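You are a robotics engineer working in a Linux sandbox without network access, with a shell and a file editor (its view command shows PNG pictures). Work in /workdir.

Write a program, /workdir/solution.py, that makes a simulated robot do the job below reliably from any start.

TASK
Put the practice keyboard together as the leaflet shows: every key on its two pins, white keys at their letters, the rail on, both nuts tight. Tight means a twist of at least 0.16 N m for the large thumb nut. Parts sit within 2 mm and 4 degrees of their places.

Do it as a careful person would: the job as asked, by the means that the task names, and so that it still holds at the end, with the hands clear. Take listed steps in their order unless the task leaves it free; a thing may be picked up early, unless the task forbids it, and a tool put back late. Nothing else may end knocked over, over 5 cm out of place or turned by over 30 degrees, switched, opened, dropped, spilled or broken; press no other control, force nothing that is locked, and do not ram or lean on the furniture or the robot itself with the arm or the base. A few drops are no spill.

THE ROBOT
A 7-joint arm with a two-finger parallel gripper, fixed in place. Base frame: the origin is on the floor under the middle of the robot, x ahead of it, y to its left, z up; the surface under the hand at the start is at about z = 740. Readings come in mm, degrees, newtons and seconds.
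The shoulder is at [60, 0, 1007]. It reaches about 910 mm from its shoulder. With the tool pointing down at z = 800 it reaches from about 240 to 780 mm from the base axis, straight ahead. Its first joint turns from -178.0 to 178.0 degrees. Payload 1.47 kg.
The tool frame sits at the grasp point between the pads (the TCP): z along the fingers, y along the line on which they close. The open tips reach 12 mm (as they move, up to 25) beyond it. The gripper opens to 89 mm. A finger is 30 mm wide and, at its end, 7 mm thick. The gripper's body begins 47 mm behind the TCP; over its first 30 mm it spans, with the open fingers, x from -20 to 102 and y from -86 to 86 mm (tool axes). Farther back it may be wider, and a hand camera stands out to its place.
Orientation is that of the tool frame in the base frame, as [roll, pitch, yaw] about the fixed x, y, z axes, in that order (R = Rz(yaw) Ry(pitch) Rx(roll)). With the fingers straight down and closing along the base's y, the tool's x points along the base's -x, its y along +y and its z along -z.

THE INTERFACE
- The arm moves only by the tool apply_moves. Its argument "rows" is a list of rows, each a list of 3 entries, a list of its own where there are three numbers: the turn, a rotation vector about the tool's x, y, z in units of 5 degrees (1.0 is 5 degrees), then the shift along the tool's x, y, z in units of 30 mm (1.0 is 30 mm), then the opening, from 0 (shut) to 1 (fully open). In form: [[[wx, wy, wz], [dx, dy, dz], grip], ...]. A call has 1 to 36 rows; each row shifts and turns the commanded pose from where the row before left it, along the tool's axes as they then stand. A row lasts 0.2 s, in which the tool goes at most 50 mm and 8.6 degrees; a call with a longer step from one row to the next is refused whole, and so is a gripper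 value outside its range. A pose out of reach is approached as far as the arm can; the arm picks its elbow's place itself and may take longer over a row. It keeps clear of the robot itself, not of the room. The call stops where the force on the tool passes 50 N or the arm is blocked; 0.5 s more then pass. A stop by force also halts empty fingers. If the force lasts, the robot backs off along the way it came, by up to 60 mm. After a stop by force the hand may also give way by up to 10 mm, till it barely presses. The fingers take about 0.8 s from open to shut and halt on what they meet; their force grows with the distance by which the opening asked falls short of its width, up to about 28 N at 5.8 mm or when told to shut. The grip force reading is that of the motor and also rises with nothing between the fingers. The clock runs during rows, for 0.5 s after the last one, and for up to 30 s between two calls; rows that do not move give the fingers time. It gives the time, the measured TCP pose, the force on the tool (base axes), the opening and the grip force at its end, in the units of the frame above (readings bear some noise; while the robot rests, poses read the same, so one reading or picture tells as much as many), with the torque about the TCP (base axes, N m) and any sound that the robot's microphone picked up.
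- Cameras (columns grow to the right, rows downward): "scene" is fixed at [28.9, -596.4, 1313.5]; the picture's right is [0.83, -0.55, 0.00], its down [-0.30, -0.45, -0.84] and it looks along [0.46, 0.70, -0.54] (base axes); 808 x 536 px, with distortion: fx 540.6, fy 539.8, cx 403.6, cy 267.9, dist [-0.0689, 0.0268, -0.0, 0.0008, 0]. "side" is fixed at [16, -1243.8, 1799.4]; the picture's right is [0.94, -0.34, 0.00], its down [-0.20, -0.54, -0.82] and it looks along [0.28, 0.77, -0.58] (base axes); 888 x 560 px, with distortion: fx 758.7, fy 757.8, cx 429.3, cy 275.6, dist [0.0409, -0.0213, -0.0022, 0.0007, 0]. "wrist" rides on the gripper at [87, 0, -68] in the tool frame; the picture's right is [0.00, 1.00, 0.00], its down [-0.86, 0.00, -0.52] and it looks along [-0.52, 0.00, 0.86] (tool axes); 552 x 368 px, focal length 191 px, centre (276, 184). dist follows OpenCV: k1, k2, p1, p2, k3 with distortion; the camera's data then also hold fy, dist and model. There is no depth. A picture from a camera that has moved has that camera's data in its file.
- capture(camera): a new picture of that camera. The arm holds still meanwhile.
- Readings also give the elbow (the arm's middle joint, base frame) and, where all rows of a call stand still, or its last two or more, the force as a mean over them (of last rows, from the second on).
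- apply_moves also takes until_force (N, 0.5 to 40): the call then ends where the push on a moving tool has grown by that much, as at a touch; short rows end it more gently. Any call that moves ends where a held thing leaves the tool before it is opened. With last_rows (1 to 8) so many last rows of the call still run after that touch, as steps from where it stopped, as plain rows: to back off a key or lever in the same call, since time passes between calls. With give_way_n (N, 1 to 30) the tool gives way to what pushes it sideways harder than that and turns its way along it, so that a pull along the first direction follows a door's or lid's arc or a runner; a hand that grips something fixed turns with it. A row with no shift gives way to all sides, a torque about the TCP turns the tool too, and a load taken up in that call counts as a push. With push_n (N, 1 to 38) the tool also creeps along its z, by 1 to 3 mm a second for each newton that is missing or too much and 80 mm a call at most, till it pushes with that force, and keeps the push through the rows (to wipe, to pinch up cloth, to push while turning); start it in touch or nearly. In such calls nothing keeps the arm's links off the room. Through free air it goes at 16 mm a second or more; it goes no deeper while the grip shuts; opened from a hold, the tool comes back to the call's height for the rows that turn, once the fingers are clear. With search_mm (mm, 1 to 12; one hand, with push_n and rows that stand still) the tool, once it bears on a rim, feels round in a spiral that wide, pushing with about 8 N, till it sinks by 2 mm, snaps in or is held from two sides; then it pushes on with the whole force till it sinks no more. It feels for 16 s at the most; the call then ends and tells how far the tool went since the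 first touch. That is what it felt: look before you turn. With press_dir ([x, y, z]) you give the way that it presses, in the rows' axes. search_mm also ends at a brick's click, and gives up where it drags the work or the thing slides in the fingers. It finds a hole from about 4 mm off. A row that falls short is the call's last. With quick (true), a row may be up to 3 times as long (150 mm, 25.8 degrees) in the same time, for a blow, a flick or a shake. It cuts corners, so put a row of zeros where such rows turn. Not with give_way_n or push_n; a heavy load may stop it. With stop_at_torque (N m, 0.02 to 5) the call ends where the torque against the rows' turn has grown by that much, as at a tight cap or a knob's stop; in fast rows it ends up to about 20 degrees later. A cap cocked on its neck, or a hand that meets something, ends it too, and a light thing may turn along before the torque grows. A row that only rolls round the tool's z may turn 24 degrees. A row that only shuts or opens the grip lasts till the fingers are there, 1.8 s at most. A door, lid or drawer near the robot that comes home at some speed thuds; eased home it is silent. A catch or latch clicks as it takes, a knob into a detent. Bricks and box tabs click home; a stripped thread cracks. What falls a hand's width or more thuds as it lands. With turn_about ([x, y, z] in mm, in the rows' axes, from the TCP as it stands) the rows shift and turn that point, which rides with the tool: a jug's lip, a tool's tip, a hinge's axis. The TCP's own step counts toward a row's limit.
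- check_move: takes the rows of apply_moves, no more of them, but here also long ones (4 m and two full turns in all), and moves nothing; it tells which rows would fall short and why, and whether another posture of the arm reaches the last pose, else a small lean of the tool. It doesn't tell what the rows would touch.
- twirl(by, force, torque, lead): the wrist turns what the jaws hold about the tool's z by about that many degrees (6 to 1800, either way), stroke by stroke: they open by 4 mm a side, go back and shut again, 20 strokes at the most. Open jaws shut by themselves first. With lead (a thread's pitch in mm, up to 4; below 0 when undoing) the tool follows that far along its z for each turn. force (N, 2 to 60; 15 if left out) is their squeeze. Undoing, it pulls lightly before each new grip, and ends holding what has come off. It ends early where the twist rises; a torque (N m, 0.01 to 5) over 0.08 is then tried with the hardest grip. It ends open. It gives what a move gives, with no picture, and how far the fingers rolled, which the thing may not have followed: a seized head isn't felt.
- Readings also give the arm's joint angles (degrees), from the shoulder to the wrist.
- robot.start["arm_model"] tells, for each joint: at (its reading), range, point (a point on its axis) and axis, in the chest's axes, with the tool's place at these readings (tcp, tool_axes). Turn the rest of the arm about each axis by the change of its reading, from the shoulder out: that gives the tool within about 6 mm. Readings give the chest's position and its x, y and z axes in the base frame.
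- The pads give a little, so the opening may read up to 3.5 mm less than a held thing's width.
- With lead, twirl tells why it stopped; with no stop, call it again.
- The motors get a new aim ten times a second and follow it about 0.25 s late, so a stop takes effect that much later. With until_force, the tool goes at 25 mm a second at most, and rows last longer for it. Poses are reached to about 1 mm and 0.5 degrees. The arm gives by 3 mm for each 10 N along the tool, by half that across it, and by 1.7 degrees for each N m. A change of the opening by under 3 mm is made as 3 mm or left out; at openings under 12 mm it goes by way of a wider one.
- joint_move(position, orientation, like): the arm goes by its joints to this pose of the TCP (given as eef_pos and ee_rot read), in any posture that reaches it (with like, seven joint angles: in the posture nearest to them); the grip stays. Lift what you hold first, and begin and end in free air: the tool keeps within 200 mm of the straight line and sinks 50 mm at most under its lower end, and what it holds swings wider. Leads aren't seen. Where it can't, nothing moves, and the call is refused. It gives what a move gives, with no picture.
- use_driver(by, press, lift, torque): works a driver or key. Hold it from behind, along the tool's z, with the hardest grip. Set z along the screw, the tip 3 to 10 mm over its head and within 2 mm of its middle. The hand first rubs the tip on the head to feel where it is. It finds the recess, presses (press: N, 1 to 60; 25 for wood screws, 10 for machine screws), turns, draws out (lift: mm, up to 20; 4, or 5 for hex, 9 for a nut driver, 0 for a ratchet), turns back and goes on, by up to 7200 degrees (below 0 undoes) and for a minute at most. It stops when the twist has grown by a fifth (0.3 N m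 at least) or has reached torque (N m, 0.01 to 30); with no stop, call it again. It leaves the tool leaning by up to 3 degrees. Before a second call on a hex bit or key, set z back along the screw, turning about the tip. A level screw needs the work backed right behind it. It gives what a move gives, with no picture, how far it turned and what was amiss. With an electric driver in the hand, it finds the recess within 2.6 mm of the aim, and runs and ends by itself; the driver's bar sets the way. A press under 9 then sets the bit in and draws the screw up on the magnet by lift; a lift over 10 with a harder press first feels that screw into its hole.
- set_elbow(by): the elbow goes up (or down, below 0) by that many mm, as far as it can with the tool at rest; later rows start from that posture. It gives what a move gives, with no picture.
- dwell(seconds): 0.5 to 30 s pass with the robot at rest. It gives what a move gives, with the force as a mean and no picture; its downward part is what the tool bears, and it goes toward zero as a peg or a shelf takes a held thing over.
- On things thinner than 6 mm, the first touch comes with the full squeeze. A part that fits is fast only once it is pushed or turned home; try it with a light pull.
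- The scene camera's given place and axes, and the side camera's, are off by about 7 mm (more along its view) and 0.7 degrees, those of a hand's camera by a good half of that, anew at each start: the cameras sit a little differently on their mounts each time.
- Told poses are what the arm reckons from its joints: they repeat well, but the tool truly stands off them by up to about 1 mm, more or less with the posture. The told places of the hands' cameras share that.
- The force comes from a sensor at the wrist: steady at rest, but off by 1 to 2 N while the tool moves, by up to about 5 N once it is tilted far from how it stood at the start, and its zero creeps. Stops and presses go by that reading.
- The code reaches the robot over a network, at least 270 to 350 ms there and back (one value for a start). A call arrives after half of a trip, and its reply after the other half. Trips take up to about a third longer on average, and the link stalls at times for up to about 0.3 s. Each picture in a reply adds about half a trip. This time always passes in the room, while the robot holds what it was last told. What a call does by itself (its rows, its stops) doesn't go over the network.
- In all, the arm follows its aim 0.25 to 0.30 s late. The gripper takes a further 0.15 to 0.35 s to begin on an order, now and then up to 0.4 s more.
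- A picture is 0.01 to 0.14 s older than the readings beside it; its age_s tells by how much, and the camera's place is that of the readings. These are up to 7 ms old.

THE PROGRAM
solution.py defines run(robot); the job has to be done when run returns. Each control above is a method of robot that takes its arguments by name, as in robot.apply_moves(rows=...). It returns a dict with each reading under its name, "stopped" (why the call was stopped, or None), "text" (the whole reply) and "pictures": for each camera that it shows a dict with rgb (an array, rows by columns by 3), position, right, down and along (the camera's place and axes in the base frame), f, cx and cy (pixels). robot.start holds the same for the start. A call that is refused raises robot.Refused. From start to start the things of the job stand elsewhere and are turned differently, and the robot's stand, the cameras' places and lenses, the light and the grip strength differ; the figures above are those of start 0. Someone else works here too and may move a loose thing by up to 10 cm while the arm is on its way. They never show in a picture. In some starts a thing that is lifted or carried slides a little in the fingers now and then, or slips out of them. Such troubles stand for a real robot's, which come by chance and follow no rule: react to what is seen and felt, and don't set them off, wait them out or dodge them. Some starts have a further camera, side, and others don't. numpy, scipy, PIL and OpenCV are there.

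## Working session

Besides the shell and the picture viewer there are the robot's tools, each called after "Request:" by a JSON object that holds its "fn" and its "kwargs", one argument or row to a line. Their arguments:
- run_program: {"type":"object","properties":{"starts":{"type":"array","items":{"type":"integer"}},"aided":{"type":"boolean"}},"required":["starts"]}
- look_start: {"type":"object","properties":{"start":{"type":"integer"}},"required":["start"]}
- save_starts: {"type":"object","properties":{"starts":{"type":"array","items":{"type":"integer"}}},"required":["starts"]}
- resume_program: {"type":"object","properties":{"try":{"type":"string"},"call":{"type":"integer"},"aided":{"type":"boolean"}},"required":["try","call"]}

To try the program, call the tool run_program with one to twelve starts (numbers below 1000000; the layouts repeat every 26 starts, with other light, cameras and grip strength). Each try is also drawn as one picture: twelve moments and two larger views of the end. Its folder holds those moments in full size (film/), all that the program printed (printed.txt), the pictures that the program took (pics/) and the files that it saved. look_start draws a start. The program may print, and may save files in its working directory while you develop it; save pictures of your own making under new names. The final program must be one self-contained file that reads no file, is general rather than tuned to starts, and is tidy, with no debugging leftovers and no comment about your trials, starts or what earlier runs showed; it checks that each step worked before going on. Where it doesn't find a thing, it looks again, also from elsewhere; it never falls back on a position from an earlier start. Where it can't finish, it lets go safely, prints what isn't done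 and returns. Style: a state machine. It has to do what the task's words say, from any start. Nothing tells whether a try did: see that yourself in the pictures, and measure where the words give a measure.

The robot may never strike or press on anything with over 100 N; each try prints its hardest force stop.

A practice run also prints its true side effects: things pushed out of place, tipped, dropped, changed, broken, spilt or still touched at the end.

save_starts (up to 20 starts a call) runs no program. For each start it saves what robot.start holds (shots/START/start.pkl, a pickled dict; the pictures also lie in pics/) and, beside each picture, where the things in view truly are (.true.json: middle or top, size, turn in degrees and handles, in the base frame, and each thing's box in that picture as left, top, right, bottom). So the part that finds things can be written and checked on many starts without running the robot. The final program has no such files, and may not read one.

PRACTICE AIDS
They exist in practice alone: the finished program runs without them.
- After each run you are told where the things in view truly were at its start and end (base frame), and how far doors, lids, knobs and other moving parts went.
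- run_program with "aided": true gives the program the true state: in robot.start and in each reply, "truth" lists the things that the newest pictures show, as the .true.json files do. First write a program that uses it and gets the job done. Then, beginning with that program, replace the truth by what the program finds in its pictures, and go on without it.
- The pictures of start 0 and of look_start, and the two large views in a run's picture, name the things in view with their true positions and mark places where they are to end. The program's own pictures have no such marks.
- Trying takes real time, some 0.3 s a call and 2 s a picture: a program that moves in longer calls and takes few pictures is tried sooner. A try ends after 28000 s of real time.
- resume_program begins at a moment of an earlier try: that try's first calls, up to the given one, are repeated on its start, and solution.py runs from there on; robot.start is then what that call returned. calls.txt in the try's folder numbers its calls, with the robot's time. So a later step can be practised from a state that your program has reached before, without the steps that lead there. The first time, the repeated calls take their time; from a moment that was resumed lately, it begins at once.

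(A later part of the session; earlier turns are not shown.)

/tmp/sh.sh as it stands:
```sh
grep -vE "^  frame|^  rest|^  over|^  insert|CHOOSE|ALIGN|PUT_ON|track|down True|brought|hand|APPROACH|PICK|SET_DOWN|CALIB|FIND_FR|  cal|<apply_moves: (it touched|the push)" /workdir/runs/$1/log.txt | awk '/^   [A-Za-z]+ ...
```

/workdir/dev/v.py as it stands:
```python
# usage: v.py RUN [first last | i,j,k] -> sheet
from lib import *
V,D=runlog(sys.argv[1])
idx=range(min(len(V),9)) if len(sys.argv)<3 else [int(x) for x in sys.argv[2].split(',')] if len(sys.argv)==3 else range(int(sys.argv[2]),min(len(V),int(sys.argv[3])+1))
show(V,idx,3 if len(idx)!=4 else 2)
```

Request:
{"fn": "run_program", "kwargs": {
  "starts": [59,151,118,128,168,103,102,169,119,161,187,188],
  "aided": true
}}

```text
start 59: the program ran to its end; ended at 897 s after 315 calls; force stops 0; side effects: none; picture: runs/062_start59/film.png
truly, at the start (base frame, mm): key frame middle [284.0, 397.0, 779.0], turned -42.0 degrees; white c key middle [506.0, 233.0, 753.0], turned -51.0 degrees; black key middle [76.0, 497.0, 755.0], turned -44.0 degrees; white d key middle [-8.0, 759.0, 753.0], turned -74.0 degrees; black key middle [686.0, 153.0, 755.0], turned -45.0 degrees; white e key middle [55.0, 600.0, 753.0], turned -41.0 degrees; white f key middle [521.0, 114.0, 753.0], turned -40.0 degrees; black key middle [403.0, 303.0, 755.0], turned -38.0 degrees; white g key middle [151.0, 505.0, 753.0], turned -41.0 degrees; black key middle [524.0, 184.0, 755.0], turned -45.0 degrees; white a key middle [460.0, 277.0, 753.0], turned -45.0 degrees; black key middle [47.0, 660.0, 755.0], turned -45.0 degrees; white b key middle [95.0, 573.0, 753.0], turned -46.0 degrees; key stop rail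 middle [319.0, 661.0, 747.0], turned -35.0 degrees; large thumb nut middle [523.0, 471.0, 746.0], turned -43.0 degrees; large thumb nut middle [617.0, 420.0, 746.0], turned 13.0 degrees
truly, at the end (base frame, mm): key frame middle [285.0, 397.0, 779.0], turned -42.0 degrees; white c key middle [234.0, 446.0, 781.0], turned -42.0 degrees; black key middle [279.0, 440.0, 783.0], turned -42.0 degrees; white d key middle [251.0, 430.0, 781.0], turned -42.0 degrees; black key middle [349.0, 377.0, 783.0], turned -42.0 degrees; white e key middle [269.0, 415.0, 781.0], turned -42.0 degrees; white f key middle [286.0, 399.0, 781.0], turned -42.0 degrees; black key middle [258.0, 459.0, 783.0], turned -42.0 degrees; white g key middle [304.0, 383.0, 781.0], turned -42.0 degrees; black key middle [309.0, 412.0, 783.0], turned -42.0 degrees; white a key middle [321.0, 368.0, 781.0], turned -42.0 degrees; black key middle [329.0, 394.0, 783.0], turned -42.0 degrees; white b key middle [339.0, 352.0, 781.0], turned -42.0 degrees; key stop rail middle [278.0, 389.0, 798.0], turned -42.0 degrees; large thumb nut middle [206.0, 453.0, 811.0], turned -73.0 degrees; large thumb nut middle [349.0, 325.0, 811.0], turned -8.0 degrees

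start 151: the program ran to its end; ended at 823 s after 291 calls; force stops 0; side effects: none; picture: runs/062_start151/film.png
truly, at the start (base frame, mm): key frame middle [470.0, 128.0, 779.0], turned -93.0 degrees; white c key middle [475.0, -130.0, 753.0], turned -90.0 degrees; black key middle [410.0, 327.0, 755.0], turned -91.0 degrees; white d key middle [440.0, 550.0, 753.0], turned -103.0 degrees; black key middle [456.0, -338.0, 755.0], turned -72.0 degrees; white e key middle [398.0, 424.0, 753.0], turned -90.0 degrees; white f key middle [405.0, -235.0, 753.0], turned -94.0 degrees; black key middle [429.0, -24.0, 755.0], turned -90.0 degrees; white g key middle [427.0, 281.0, 753.0], turned -86.0 degrees; black key middle [515.0, -174.0, 755.0], turned -92.0 degrees; white a key middle [409.0, -90.0, 753.0], turned -91.0 degrees; black key middle [412.0, 464.0, 755.0], turned -88.0 degrees; white b key middle [419.0, 375.0, 753.0], turned -86.0 degrees; key stop rail middle [614.0, 433.0, 747.0], turned -92.0 degrees; large thumb nut middle [672.0, -81.0, 746.0], turned -116.0 degrees; large thumb nut middle [660.0, -142.0, 746.0], turned -169.0 degrees
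truly, at the end (base frame, mm): key frame middle [470.0, 128.0, 779.0], turned -93.0 degrees; white c key middle [476.0, 198.0, 781.0], turned -93.0 degrees; black key middle [500.0, 159.0, 783.0], turned -93.0 degrees; white d key middle [475.0, 175.0, 781.0], turned -93.0 degrees; black key middle [495.0, 65.0, 783.0], turned -93.0 degrees; white e key middle [474.0, 151.0, 781.0], turned -93.0 degrees; white f key middle [473.0, 128.0, 781.0], turned -93.0 degrees; black key middle [501.0, 187.0, 783.0], turned -93.0 degrees; white g key middle [472.0, 104.0, 781.0], turned -93.0 degrees; black key middle [498.0, 118.0, 783.0], turned -92.0 degrees; white a key middle [470.0, 81.0, 781.0], turned -93.0 degrees; black key middle [496.0, 92.0, 783.0], turned -92.0 degrees; white b key middle [470.0, 57.0, 781.0], turned -93.0 degrees; key stop rail middle [459.0, 128.0, 798.0], turned -93.0 degrees; large thumb nut middle [463.0, 224.0, 811.0], turned -149.0 degrees; large thumb nut middle [455.0, 32.0, 811.0], turned -170.0 degrees

start 118: the program ran to its end; ended at 922 s after 348 calls; force stops 0; side effects: none; picture: runs/062_start118/film.png
truly, at the start (base frame, mm): key frame middle [457.0, -80.0, 779.0], turned -86.0 degrees; white c key middle [420.0, -353.0, 753.0], turned -92.0 degrees; black key middle [427.0, 129.0, 755.0], turned -90.0 degrees; white d key middle [508.0, 341.0, 753.0], turned -86.0 degrees; black key middle [422.0, -590.0, 755.0], turned -116.0 degrees; white e key middle [431.0, 234.0, 753.0], turned -86.0 degrees; white f key middle [469.0, -457.0, 753.0], turned -81.0 degrees; black key middle [509.0, -246.0, 755.0], turned -99.0 degrees; white g key middle [440.0, 88.0, 753.0], turned -93.0 degrees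; black key middle [515.0, -398.0, 755.0], turned -89.0 degrees; white a key middle [428.0, -308.0, 753.0], turned -90.0 degrees; black key middle [416.0, 286.0, 755.0], turned -93.0 degrees; white b key middle [425.0, 184.0, 753.0], turned -90.0 degrees; key stop rail middle [650.0, 161.0, 747.0], turned -88.0 degrees; large thumb nut middle [692.0, -278.0, 746.0], turned -42.0 degrees; large thumb nut middle [608.0, -326.0, 746.0], turned -67.0 degrees
truly, at the end (base frame, mm): key frame middle [457.0, -80.0, 779.0], turned -86.0 degrees; white c key middle [455.0, -10.0, 781.0], turned -87.0 degrees; black key middle [483.0, -46.0, 783.0], turned -87.0 degrees; white d key middle [457.0, -33.0, 781.0], turned -87.0 degrees; black key middle [489.0, -140.0, 783.0], turned -87.0 degrees; white e key middle [459.0, -57.0, 781.0], turned -87.0 degrees; white f key middle [460.0, -80.0, 781.0], turned -87.0 degrees; black key middle [481.0, -17.0, 783.0], turned -86.0 degrees; white g key middle [461.0, -104.0, 781.0], turned -87.0 degrees; black key middle [486.0, -87.0, 783.0], turned -86.0 degrees; white a key middle [463.0, -127.0, 781.0], turned -87.0 degrees; black key middle [487.0, -113.0, 783.0], turned -86.0 degrees; white b key middle [464.0, -150.0, 781.0], turned -87.0 degrees; key stop rail middle [446.0, -81.0, 798.0], turned -87.0 degrees; large thumb nut middle [452.0, -177.0, 811.0], turned -6.0 degrees; large thumb nut middle [440.0, 15.0, 811.0], turned -45.0 degrees

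start 128: the program ran to its end; ended at 728 s after 375 calls; force stops 0; side effects: none; picture: runs/062_start128/film.png
truly, at the start (base frame, mm): key frame middle [360.0, 387.0, 779.0], turned -53.0 degrees; white c key middle [514.0, 176.0, 753.0], turned -38.0 degrees; black key middle [193.0, 514.0, 755.0], turned -45.0 degrees; white d key middle [83.0, 755.0, 753.0], turned -33.0 degrees; black key middle [668.0, 35.0, 755.0], turned -52.0 degrees; white e key middle [102.0, 562.0, 753.0], turned -44.0 degrees; white f key middle [597.0, 110.0, 753.0], turned -45.0 degrees; black key middle [414.0, 221.0, 755.0], turned -44.0 degrees; white g key middle [197.0, 466.0, 753.0], turned -46.0 degrees; black key middle [547.0, 135.0, 755.0], turned -44.0 degrees; white a key middle [476.0, 218.0, 753.0], turned -45.0 degrees; black key middle [65.0, 588.0, 755.0], turned -49.0 degrees; white b key middle [136.0, 508.0, 753.0], turned -46.0 degrees; key stop rail middle [277.0, 710.0, 747.0], turned -44.0 degrees; large thumb nut middle [569.0, 456.0, 746.0], turned -95.0 degrees; large thumb nut middle [650.0, 306.0, 746.0], turned -67.0 degrees
truly, at the end (base frame, mm): key frame middle [360.0, 387.0, 779.0], turned -53.0 degrees; white c key middle [320.0, 445.0, 781.0], turned -53.0 degrees; black key middle [363.0, 430.0, 783.0], turned -53.0 degrees; white d key middle [334.0, 426.0, 781.0], turned -53.0 degrees; black key middle [420.0, 354.0, 783.0], turned -53.0 degrees; white e key middle [348.0, 408.0, 781.0], turned -53.0 degrees; white f key middle [362.0, 389.0, 781.0], turned -53.0 degrees; black key middle [346.0, 453.0, 783.0], turned -53.0 degrees; white g key middle [376.0, 370.0, 781.0], turned -53.0 degrees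; black key middle [388.0, 397.0, 783.0], turned -53.0 degrees; white a key middle [390.0, 351.0, 781.0], turned -53.0 degrees; black key middle [404.0, 376.0, 783.0], turned -53.0 degrees; white b key middle [404.0, 332.0, 781.0], turned -53.0 degrees; key stop rail middle [351.0, 380.0, 798.0], turned -53.0 degrees; large thumb nut middle [569.0, 456.0, 746.0], turned -95.0 degrees; large thumb nut middle [650.0, 306.0, 746.0], turned -67.0 degrees
Not done: rail
Not done: nut
Not done: nut

start 168: the program ran to its end; ended at 917 s after 330 calls; force stops 0; side effects: none; picture: runs/062_start168/film.png
truly, at the start (base frame, mm): key frame middle [377.0, 347.0, 779.0], turned -48.0 degrees; white c key middle [544.0, 154.0, 753.0], turned -45.0 degrees; black key middle [264.0, 511.0, 755.0], turned -42.0 degrees; white d key middle [86.0, 777.0, 753.0], turned -53.0 degrees; black key middle [779.0, 98.0, 755.0], turned -41.0 degrees; white e key middle [172.0, 568.0, 753.0], turned -47.0 degrees; white f key middle [651.0, 91.0, 753.0], turned -46.0 degrees; black key middle [521.0, 272.0, 755.0], turned -39.0 degrees; white g key middle [283.0, 458.0, 753.0], turned -45.0 degrees; black key middle [653.0, 165.0, 755.0], turned -49.0 degrees; white a key middle [564.0, 248.0, 753.0], turned -45.0 degrees; black key middle [159.0, 644.0, 755.0], turned -54.0 degrees; white b key middle [220.0, 538.0, 753.0], turned -42.0 degrees; key stop rail middle [348.0, 669.0, 747.0], turned -48.0 degrees; large thumb nut middle [595.0, 415.0, 746.0], turned -100.0 degrees; large thumb nut middle [693.0, 279.0, 746.0], turned -54.0 degrees
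truly, at the end (base frame, mm): key frame middle [377.0, 347.0, 779.0], turned -48.0 degrees; white c key middle [332.0, 401.0, 781.0], turned -48.0 degrees; black key middle [376.0, 390.0, 783.0], turned -48.0 degrees; white d key middle [348.0, 384.0, 781.0], turned -48.0 degrees; black key middle [439.0, 320.0, 783.0], turned -48.0 degrees; white e key middle [363.0, 366.0, 781.0], turned -48.0 degrees; white f key middle [379.0, 349.0, 781.0], turned -48.0 degrees; black key middle [357.0, 411.0, 783.0], turned -48.0 degrees; white g key middle [395.0, 331.0, 781.0], turned -48.0 degrees; black key middle [404.0, 360.0, 783.0], turned -48.0 degrees; white a key middle [410.0, 314.0, 781.0], turned -48.0 degrees; black key middle [421.0, 339.0, 783.0], turned -48.0 degrees; white b key middle [426.0, 296.0, 781.0], turned -48.0 degrees; key stop rail middle [369.0, 340.0, 798.0], turned -48.0 degrees; large thumb nut middle [305.0, 411.0, 811.0], turned -117.0 degrees; large thumb nut middle [433.0, 268.0, 811.0], turned -54.0 degrees

start 103: the program ran to its end; ended at 914 s after 316 calls; force stops 0; side effects: none; picture: runs/062_start103/film.png
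truly, at the start (base frame, mm): key frame middle [425.0, 69.0, 779.0], turned -93.0 degrees; white c key middle [422.0, -195.0, 753.0], turned -87.0 degrees; black key middle [400.0, 289.0, 755.0], turned -90.0 degrees; white d key middle [469.0, 513.0, 753.0], turned -85.0 degrees; black key middle [431.0, -393.0, 755.0], turned -97.0 degrees; white e key middle [352.0, 386.0, 753.0], turned -95.0 degrees; white f key middle [468.0, -298.0, 753.0], turned -90.0 degrees; black key middle [460.0, -91.0, 755.0], turned -88.0 degrees; white g key middle [372.0, 230.0, 753.0], turned -86.0 degrees; black key middle [391.0, -251.0, 755.0], turned -88.0 degrees; white a key middle [385.0, -128.0, 753.0], turned -89.0 degrees; black key middle [411.0, 449.0, 755.0], turned -88.0 degrees; white b key middle [379.0, 333.0, 753.0], turned -91.0 degrees; key stop rail middle [590.0, 358.0, 747.0], turned -99.0 degrees; large thumb nut middle [611.0, -84.0, 746.0], turned -74.0 degrees; large thumb nut middle [661.0, -181.0, 746.0], turned -178.0 degrees
truly, at the end (base frame, mm): key frame middle [424.0, 70.0, 779.0], turned -93.0 degrees; white c key middle [430.0, 140.0, 781.0], turned -93.0 degrees; black key middle [454.0, 102.0, 783.0], turned -93.0 degrees; white d key middle [428.0, 117.0, 781.0], turned -93.0 degrees; black key middle [449.0, 7.0, 783.0], turned -93.0 degrees; white e key middle [428.0, 93.0, 781.0], turned -93.0 degrees; white f key middle [426.0, 70.0, 781.0], turned -93.0 degrees; black key middle [455.0, 130.0, 783.0], turned -93.0 degrees; white g key middle [425.0, 46.0, 781.0], turned -93.0 degrees; black key middle [452.0, 60.0, 783.0], turned -93.0 degrees; white a key middle [424.0, 23.0, 781.0], turned -93.0 degrees; black key middle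 [450.0, 34.0, 783.0], turned -93.0 degrees; white b key middle [423.0, -1.0, 781.0], turned -93.0 degrees; key stop rail middle [413.0, 71.0, 798.0], turned -93.0 degrees; large thumb nut middle [417.0, 167.0, 811.0], turned -110.0 degrees; large thumb nut middle [408.0, -25.0, 811.0], turned -173.0 degrees

start 102: the program ran to its end; ended at 1073 s after 391 calls; force stops 0; side effects: none; picture: runs/062_start102/film.png
truly, at the start (base frame, mm): key frame middle [360.0, 387.0, 779.0], turned -53.0 degrees; white c key middle [514.0, 176.0, 753.0], turned -38.0 degrees; black key middle [193.0, 514.0, 755.0], turned -45.0 degrees; white d key middle [83.0, 755.0, 753.0], turned -33.0 degrees; black key middle [668.0, 35.0, 755.0], turned -52.0 degrees; white e key middle [102.0, 562.0, 753.0], turned -44.0 degrees; white f key middle [597.0, 110.0, 753.0], turned -45.0 degrees; black key middle [414.0, 221.0, 755.0], turned -44.0 degrees; white g key middle [197.0, 466.0, 753.0], turned -46.0 degrees; black key middle [547.0, 135.0, 755.0], turned -44.0 degrees; white a key middle [476.0, 218.0, 753.0], turned -45.0 degrees; black key middle [65.0, 588.0, 755.0], turned -49.0 degrees; white b key middle [136.0, 508.0, 753.0], turned -46.0 degrees; key stop rail middle [277.0, 710.0, 747.0], turned -44.0 degrees; large thumb nut middle [569.0, 456.0, 746.0], turned -95.0 degrees; large thumb nut middle [650.0, 306.0, 746.0], turned -67.0 degrees
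truly, at the end (base frame, mm): key frame middle [360.0, 387.0, 779.0], turned -53.0 degrees; white c key middle [320.0, 445.0, 781.0], turned -53.0 degrees; black key middle [363.0, 430.0, 783.0], turned -53.0 degrees; white d key middle [334.0, 426.0, 781.0], turned -53.0 degrees; black key middle [420.0, 354.0, 783.0], turned -53.0 degrees; white e key middle [348.0, 408.0, 781.0], turned -53.0 degrees; white f key middle [362.0, 389.0, 781.0], turned -53.0 degrees; black key middle [346.0, 453.0, 783.0], turned -53.0 degrees; white g key middle [376.0, 370.0, 781.0], turned -53.0 degrees; black key middle [388.0, 397.0, 783.0], turned -53.0 degrees; white a key middle [390.0, 351.0, 781.0], turned -53.0 degrees; black key middle [403.0, 376.0, 783.0], turned -53.0 degrees; white b key middle [404.0, 332.0, 781.0], turned -53.0 degrees; key stop rail middle [351.0, 380.0, 798.0], turned -53.0 degrees; large thumb nut middle [294.0, 457.0, 811.0], turned -70.0 degrees; large thumb nut middle [409.0, 304.0, 811.0], turned -74.0 degrees

start 169: the program ran to its end; ended at 848 s after 293 calls; force stops 0; side effects: none; picture: runs/062_start169/film.png
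truly, at the start (base frame, mm): key frame middle [467.0, 67.0, 779.0], turned -96.0 degrees; white c key middle [440.0, -182.0, 753.0], turned -87.0 degrees; black key middle [467.0, 284.0, 755.0], turned -92.0 degrees; white d key middle [394.0, 524.0, 753.0], turned -84.0 degrees; black key middle [416.0, -370.0, 755.0], turned -85.0 degrees; white e key middle [417.0, 378.0, 753.0], turned -90.0 degrees; white f key middle [501.0, -304.0, 753.0], turned -91.0 degrees; black key middle [442.0, -86.0, 755.0], turned -89.0 degrees; white g key middle [404.0, 243.0, 753.0], turned -90.0 degrees; black key middle [481.0, -231.0, 755.0], turned -84.0 degrees; white a key middle [429.0, -121.0, 753.0], turned -90.0 degrees; black key middle [396.0, 417.0, 755.0], turned -91.0 degrees; white b key middle [395.0, 338.0, 753.0], turned -90.0 degrees; key stop rail middle [627.0, 326.0, 747.0], turned -94.0 degrees; large thumb nut middle [625.0, -89.0, 746.0], turned -35.0 degrees; large thumb nut middle [614.0, -172.0, 746.0], turned -81.0 degrees
truly, at the end (base frame, mm): key frame middle [467.0, 67.0, 779.0], turned -96.0 degrees; white c key middle [477.0, 137.0, 781.0], turned -96.0 degrees; black key middle [498.0, 97.0, 783.0], turned -96.0 degrees; white d key middle [474.0, 114.0, 781.0], turned -96.0 degrees; black key middle [488.0, 2.0, 783.0], turned -96.0 degrees; white e key middle [472.0, 90.0, 781.0], turned -96.0 degrees; white f key middle [469.0, 67.0, 781.0], turned -96.0 degrees; black key middle [501.0, 125.0, 783.0], turned -96.0 degrees; white g key middle [467.0, 44.0, 781.0], turned -96.0 degrees; black key middle [494.0, 56.0, 783.0], turned -96.0 degrees; white a key middle [464.0, 20.0, 781.0], turned -96.0 degrees; black key middle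 [491.0, 29.0, 783.0], turned -96.0 degrees; white b key middle [462.0, -3.0, 781.0], turned -96.0 degrees; key stop rail middle [455.0, 68.0, 798.0], turned -96.0 degrees; large thumb nut middle [466.0, 164.0, 811.0], turned -62.0 degrees; large thumb nut middle [445.0, -27.0, 811.0], turned -86.0 degrees

start 119: the program ran to its end; ended at 927 s after 332 calls; force stops 0; side effects: none; picture: runs/062_start119/film.png
truly, at the start (base frame, mm): key frame middle [406.0, 304.0, 779.0], turned -45.0 degrees; white c key middle [574.0, 106.0, 753.0], turned -43.0 degrees; black key middle [267.0, 462.0, 755.0], turned -42.0 degrees; white d key middle [131.0, 690.0, 753.0], turned -58.0 degrees; black key middle [832.0, 111.0, 755.0], turned -41.0 degrees; white e key middle [171.0, 514.0, 753.0], turned -48.0 degrees; white f key middle [652.0, 21.0, 753.0], turned -44.0 degrees; black key middle [541.0, 221.0, 755.0], turned -45.0 degrees; white g key middle [276.0, 408.0, 753.0], turned -45.0 degrees; black key middle [661.0, 101.0, 755.0], turned -47.0 degrees; white a key middle [515.0, 129.0, 753.0], turned -47.0 degrees; black key middle [125.0, 536.0, 755.0], turned -46.0 degrees; white b key middle [194.0, 459.0, 753.0], turned -42.0 degrees; key stop rail middle [344.0, 607.0, 747.0], turned -45.0 degrees; large thumb nut middle [659.0, 329.0, 746.0], turned -126.0 degrees; large thumb nut middle [722.0, 275.0, 746.0], turned 47.0 degrees
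truly, at the end (base frame, mm): key frame middle [406.0, 304.0, 779.0], turned -45.0 degrees; white c key middle [358.0, 356.0, 781.0], turned -45.0 degrees; black key middle [403.0, 347.0, 783.0], turned -45.0 degrees; white d key middle [375.0, 339.0, 781.0], turned -45.0 degrees; black key middle [470.0, 280.0, 783.0], turned -45.0 degrees; white e key middle [392.0, 323.0, 781.0], turned -45.0 degrees; white f key middle [408.0, 306.0, 781.0], turned -45.0 degrees; black key middle [383.0, 367.0, 783.0], turned -45.0 degrees; white g key middle [425.0, 290.0, 781.0], turned -45.0 degrees; black key middle [432.0, 318.0, 783.0], turned -45.0 degrees; white a key middle [442.0, 273.0, 781.0], turned -45.0 degrees; black key middle [451.0, 299.0, 783.0], turned -45.0 degrees; white b key middle [458.0, 256.0, 781.0], turned -45.0 degrees; key stop rail middle [399.0, 297.0, 798.0], turned -45.0 degrees; large thumb nut middle [331.0, 364.0, 811.0], turned -125.0 degrees; large thumb nut middle [467.0, 229.0, 811.0], turned 92.0 degrees

start 161: the program ran to its end; ended at 948 s after 333 calls; force stops 0; side effects: none; picture: runs/062_start161/film.png
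truly, at the start (base frame, mm): key frame middle [453.0, 343.0, 779.0], turned -40.0 degrees; white c key middle [601.0, 102.0, 753.0], turned -43.0 degrees; black key middle [272.0, 455.0, 755.0], turned -44.0 degrees; white d key middle [86.0, 624.0, 753.0], turned -62.0 degrees; black key middle [807.0, 49.0, 755.0], turned 112.0 degrees; white e key middle [215.0, 551.0, 753.0], turned -46.0 degrees; white f key middle [674.0, 41.0, 753.0], turned -47.0 degrees; black key middle [604.0, 250.0, 755.0], turned -48.0 degrees; white g key middle [318.0, 448.0, 753.0], turned -45.0 degrees; black key middle [679.0, 122.0, 755.0], turned -43.0 degrees; white a key middle [590.0, 165.0, 753.0], turned -43.0 degrees; black key middle [134.0, 544.0, 755.0], turned -48.0 degrees; white b key middle [221.0, 497.0, 753.0], turned -46.0 degrees; key stop rail middle [368.0, 632.0, 747.0], turned -47.0 degrees; large thumb nut middle [740.0, 334.0, 746.0], turned -38.0 degrees; large thumb nut middle [767.0, 369.0, 746.0], turned 125.0 degrees
truly, at the end (base frame, mm): key frame middle [453.0, 343.0, 779.0], turned -40.0 degrees; white c key middle [400.0, 390.0, 781.0], turned -40.0 degrees; black key middle [446.0, 385.0, 783.0], turned -40.0 degrees; white d key middle [418.0, 375.0, 781.0], turned -40.0 degrees; black key middle [518.0, 324.0, 783.0], turned -40.0 degrees; white e key middle [437.0, 360.0, 781.0], turned -40.0 degrees; white f key middle [454.0, 345.0, 781.0], turned -40.0 degrees; black key middle [424.0, 403.0, 783.0], turned -40.0 degrees; white g key middle [472.0, 329.0, 781.0], turned -40.0 degrees; black key middle [477.0, 359.0, 783.0], turned -40.0 degrees; white a key middle [490.0, 314.0, 781.0], turned -40.0 degrees; black key middle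 [498.0, 341.0, 783.0], turned -40.0 degrees; white b key middle [508.0, 299.0, 781.0], turned -40.0 degrees; key stop rail middle [445.0, 334.0, 798.0], turned -40.0 degrees; large thumb nut middle [372.0, 396.0, 811.0], turned 8.0 degrees; large thumb nut middle [519.0, 272.0, 811.0], turned -166.0 degrees

start 187: the program ran to its end; ended at 947 s after 347 calls; force stops 0; side effects: none; picture: runs/062_start187/film.png
truly, at the start (base frame, mm): key frame middle [452.0, 343.0, 779.0], turned -40.0 degrees; white c key middle [601.0, 103.0, 753.0], turned -42.0 degrees; black key middle [272.0, 455.0, 755.0], turned -44.0 degrees; white d key middle [86.0, 624.0, 753.0], turned -62.0 degrees; black key middle [807.0, 49.0, 755.0], turned 112.0 degrees; white e key middle [215.0, 551.0, 753.0], turned -46.0 degrees; white f key middle [674.0, 41.0, 753.0], turned -47.0 degrees; black key middle [604.0, 250.0, 755.0], turned -48.0 degrees; white g key middle [317.0, 449.0, 753.0], turned -45.0 degrees; black key middle [679.0, 122.0, 755.0], turned -43.0 degrees; white a key middle [590.0, 165.0, 753.0], turned -43.0 degrees; black key middle [134.0, 544.0, 755.0], turned -48.0 degrees; white b key middle [221.0, 497.0, 753.0], turned -46.0 degrees; key stop rail middle [367.0, 632.0, 747.0], turned -47.0 degrees; large thumb nut middle [740.0, 335.0, 746.0], turned -38.0 degrees; large thumb nut middle [767.0, 370.0, 746.0], turned 125.0 degrees
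truly, at the end (base frame, mm): key frame middle [453.0, 343.0, 779.0], turned -40.0 degrees; white c key middle [400.0, 390.0, 781.0], turned -40.0 degrees; black key middle [445.0, 386.0, 783.0], turned -40.0 degrees; white d key middle [418.0, 375.0, 781.0], turned -40.0 degrees; black key middle [518.0, 324.0, 783.0], turned -40.0 degrees; white e key middle [436.0, 360.0, 781.0], turned -40.0 degrees; white f key middle [454.0, 345.0, 781.0], turned -40.0 degrees; black key middle [424.0, 404.0, 783.0], turned -40.0 degrees; white g key middle [473.0, 330.0, 781.0], turned -40.0 degrees; black key middle [477.0, 359.0, 783.0], turned -40.0 degrees; white a key middle [490.0, 314.0, 781.0], turned -40.0 degrees; black key middle [498.0, 342.0, 783.0], turned -40.0 degrees; white b key middle [508.0, 299.0, 781.0], turned -40.0 degrees; key stop rail middle [445.0, 334.0, 798.0], turned -40.0 degrees; large thumb nut middle [372.0, 396.0, 811.0], turned 6.0 degrees; large thumb nut middle [519.0, 273.0, 811.0], turned -167.0 degrees

start 188: the program ran to its end; ended at 890 s after 330 calls; force stops 0; side effects: none; picture: runs/062_start188/film.png
truly, at the start (base frame, mm): key frame middle [370.0, 301.0, 779.0], turned -45.0 degrees; white c key middle [525.0, 133.0, 753.0], turned -43.0 degrees; black key middle [207.0, 459.0, 755.0], turned -50.0 degrees; white d key middle [40.0, 630.0, 753.0], turned -58.0 degrees; black key middle [670.0, -27.0, 755.0], turned -26.0 degrees; white e key middle [113.0, 523.0, 753.0], turned -48.0 degrees; white f key middle [599.0, 45.0, 753.0], turned -39.0 degrees; black key middle [484.0, 223.0, 755.0], turned -45.0 degrees; white g key middle [260.0, 414.0, 753.0], turned -54.0 degrees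; black key middle [574.0, 124.0, 755.0], turned -47.0 degrees; white a key middle [504.0, 194.0, 753.0], turned -45.0 degrees; black key middle [107.0, 587.0, 755.0], turned -44.0 degrees; white b key middle [181.0, 511.0, 753.0], turned -42.0 degrees; key stop rail middle [415.0, 579.0, 747.0], turned -41.0 degrees; large thumb nut middle [647.0, 294.0, 746.0], turned 139.0 degrees; large thumb nut middle [704.0, 344.0, 746.0], turned 134.0 degrees
truly, at the end (base frame, mm): key frame middle [370.0, 301.0, 779.0], turned -45.0 degrees; white c key middle [322.0, 353.0, 781.0], turned -45.0 degrees; black key middle [367.0, 344.0, 783.0], turned -45.0 degrees; white d key middle [339.0, 336.0, 781.0], turned -45.0 degrees; black key middle [434.0, 277.0, 783.0], turned -45.0 degrees; white e key middle [355.0, 320.0, 781.0], turned -45.0 degrees; white f key middle [372.0, 303.0, 781.0], turned -45.0 degrees; black key middle [347.0, 364.0, 783.0], turned -45.0 degrees; white g key middle [389.0, 286.0, 781.0], turned -45.0 degrees; black key middle [396.0, 315.0, 783.0], turned -45.0 degrees; white a key middle [405.0, 270.0, 781.0], turned -45.0 degrees; black key middle [415.0, 296.0, 783.0], turned -45.0 degrees; white b key middle [422.0, 253.0, 781.0], turned -45.0 degrees; key stop rail middle [363.0, 293.0, 798.0], turned -45.0 degrees; large thumb nut middle [294.0, 361.0, 811.0], turned 144.0 degrees; large thumb nut middle [430.0, 225.0, 811.0], turned -177.0 degrees
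```

```bash
cd /workdir/dev; /tmp/sh.sh 062_start128 | tail -70; ls /workdir/runs/062_start128 /workdir/runs/062_start128/film
```

```text
 [pic 34] grasp D False 7 0 [-34.41 0. -30.62 0. 10. 0. ] [ 4.79 464.37 19.9 ]
 [pic 35] confirm 0:95/79/138 [-0.33 -0.86 0. ] 146
 [pic 36] grip 12.2 28.2 [ 0. -0.4 0.2]
 <apply_moves: stopped in row 16: the force on the tool changed by as much as was asked; the commanded pose now lies on th
 set [ 20. -270. 0.] [ 0.41 0.12 4.54 -0.1 0.1 -0.23] 4.5404562036675316 [ 0.3 -0.1 -0.4] 11.9
 grasp D False 0.0 0 [ -2. 0. -44.4 0. 0. 0. ] [ 20. -270. 0.]
 [pic 37] confirm 0:97/89/144 [-0.04 -0.09 -0.51] 149
 [pic 38] grip 12.2 28.0 [ 0.2 -0.2 0.3]
#153 304s CARRY D
 [pic 39]#158 316s CHECK D
 [pic 40] grasp E False 0.0 0 [ -2. 0. -44.4 0. 0. 0. ] [-93.85 292.28 9.41]
 [pic 41] confirm 0:97/89/146 [-0.24 -1.55 -0.08] 150
 [pic 42] grip 12.2 28.5 [0.3 0.3 0.5]
#170 334s CARRY E
 [pic 43]#175 346s CHECK E
 [pic 44] grasp F False 0.0 0 [ -2. 0. -44.4 0. 0. 0. ] [ 32.63 -356.34 8.5 ]
 [pic 45] confirm 0:99/97/152 [ 0.47 -1.58 -0. ] 153
 [pic 46]#186 362s LOOK_AROUND F
 [pic 47] = nut[209, -69, -36]3.3 nut[183, -237, -36]3.3 nut[-126, 335, -36]2.8
 grasp F False 0.0 0 [ -2. 0. -44.4 0. 0. 0. ] [ -18.82 -275.09 10.66]
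 [pic 48] confirm 0:97/87/144 [-0.01 -0.96 -0.02] 149
 [pic 49] grip 11.9 27.7 [ 0.4 -0.1 0.6]
#198 381s CARRY F
 [pic 50]#203 393s CHECK F
 [pic 51] grasp G False 0.0 0 [ -2. 0. -44.4 0. 0. 0. ] [-75.61 164.17 7.4 ]
 [pic 52] confirm 0:99/97/152 [ 0.53 -1.45 -0.06] 153
 [pic 53] grip 11.9 27.7 [0.1 0.1 0.3]
#215 411s CARRY G
 [pic 54]#220 422s CHECK G
 [pic 55] grasp A False 0.0 0 [ -2. 0. -44.4 0. 0. 0. ] [ 1.62 -205.39 8.04]
 [pic 56] confirm 0:100/100/154 [-0.1 0.11 0.01] 154
 [pic 57] grip 11.9 27.9 [0.5 0.4 0.6]
#232 439s CARRY A
 [pic 58]#237 450s CHECK A
 [pic 59] grasp B False 0.0 0 [ -2. 0. -44.4 0. 0. 0. ] [-98.6 227.91 7.65]
 [pic 60] confirm 0:99/97/152 [-0.09 -1.14 0.05] 153
 [pic 61] grip 12.2 28.0 [0.1 0.1 0.7]
#249 468s CARRY B
 [pic 62]#254 480s CHECK B
 [pic 63] grasp rail False 9 0 [-64.41 0. -30.62 0. 10. 0. ] [125.21 309.53 99.31]
 [pic 64] confirm 0:93/85/59 [-0.53 -0.77 0.29] 64
 [pic 65] grip 14.7 28.0 [0.3 0.2 0.2]
 <apply_moves: stopped in row 17: the force on the tool changed by as much as was asked; the commanded pose now lies on th
 set [ 20. 180. 0.] [ 0.82 0.09 -0. -0. 0. 0.1 ] -0.0005859083731820647 [0.1 0. 1. ] 14.7
 grasp rail False 0.0 0 [ 0. 0. -31.4 0. 0. 0. ] [ 20. 180. 0.]
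 [pic 66] confirm 0:93/88/80 1:96/70/64 [ 1.07 0.24 -0.13] 87
 [pic 67] grip 14.7 27.7 [ 0. -0.1 0.4]
#279 528s CARRY rail
 [pic 68]#284 542s CHECK rail
 [pic 69,70]#290 549s RETAKE rail
 grip 14.7 27.8 [0.8 0.3 2.3]
#295 559s CARRY rail
 [pic 71]#300 568s CHECK rail
 [pic 72,73]#306 576s RETAKE rail
 grip 0.0 22.2 [0.3 0.1 0.1]
#311 585s LOOK_AROUND rail
 [pic 74] = nut[208, -70, -37]3.3 nut[182, -238, -37]3.3
#315 593s SURVEY rail
 [pic 75,76,77,78,79] = nut[208, -70, -37]3.3 nut[182, -238, -37]3.3
#330 621s SURVEY rail
 [pic 80,81,82,83,84] = nut[208, -70, -37]3.3 nut[182, -238, -37]3.3
#345 653s DRAG rail
#345 653s SURVEY rail
 [pic 85,86,87,88,89] = nut[208, -70, -37]3.3 nut[182, -238, -37]3.3
#360 690s DRAG rail
#360 690s SURVEY rail
 [pic 90,91,92,93,94] = nut[208, -70, -37]3.3 nut[182, -238, -37]3.3
#375 728s DRAG rail
#375 728s SURVEY rail
#375 728s RETREAT rail
/workdir/runs/062_start128:
calls.txt
film
film.png
log.pkl
log.txt
pics
printed.txt
solution.py

/workdir/runs/062_start128/film:
00_0s.png
01_27s.png
02_68s.png
03_92s.png
04_118s.png
05_157s.png
06_229s.png
07_296s.png
08_369s.png
09_459s.png
10_633s.png
11_728s.png
```

```bash
cd /workdir/dev; python v.py 062_start128 67,68,69,70,71,72,73,74,75; sed -n 278,312p /workdir/runs/062_start128/calls.txt | cut -c1-260
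```

```text
278 526.0 s capture
279 528.1 s apply_moves
280 534.4 s apply_moves
281 534.7 s capture
282 536.8 s joint_move
283 540.1 s apply_moves
284 541.8 s apply_moves
285 543.6 s apply_moves
286 545.5 s apply_moves
287 545.9 s capture
288 547.8 s apply_moves
289 549.1 s apply_moves
290 549.5 s capture
291 551.5 s apply_moves
292 553.0 s apply_moves
293 555.2 s apply_moves
294 556.9 s apply_moves
295 559.0 s apply_moves
296 561.1 s apply_moves
297 561.4 s capture
298 563.4 s joint_move
299 566.7 s apply_moves
300 568.4 s apply_moves
301 570.3 s apply_moves
302 572.0 s apply_moves
303 572.3 s capture
304 574.3 s apply_moves
305 575.6 s apply_moves
306 575.9 s capture
307 577.8 s apply_moves
308 579.3 s apply_moves
309 581.6 s apply_moves
310 583.3 s apply_moves
311 585.0 s apply_moves
312 586.7 s apply_moves
```

View /workdir/v/a.png

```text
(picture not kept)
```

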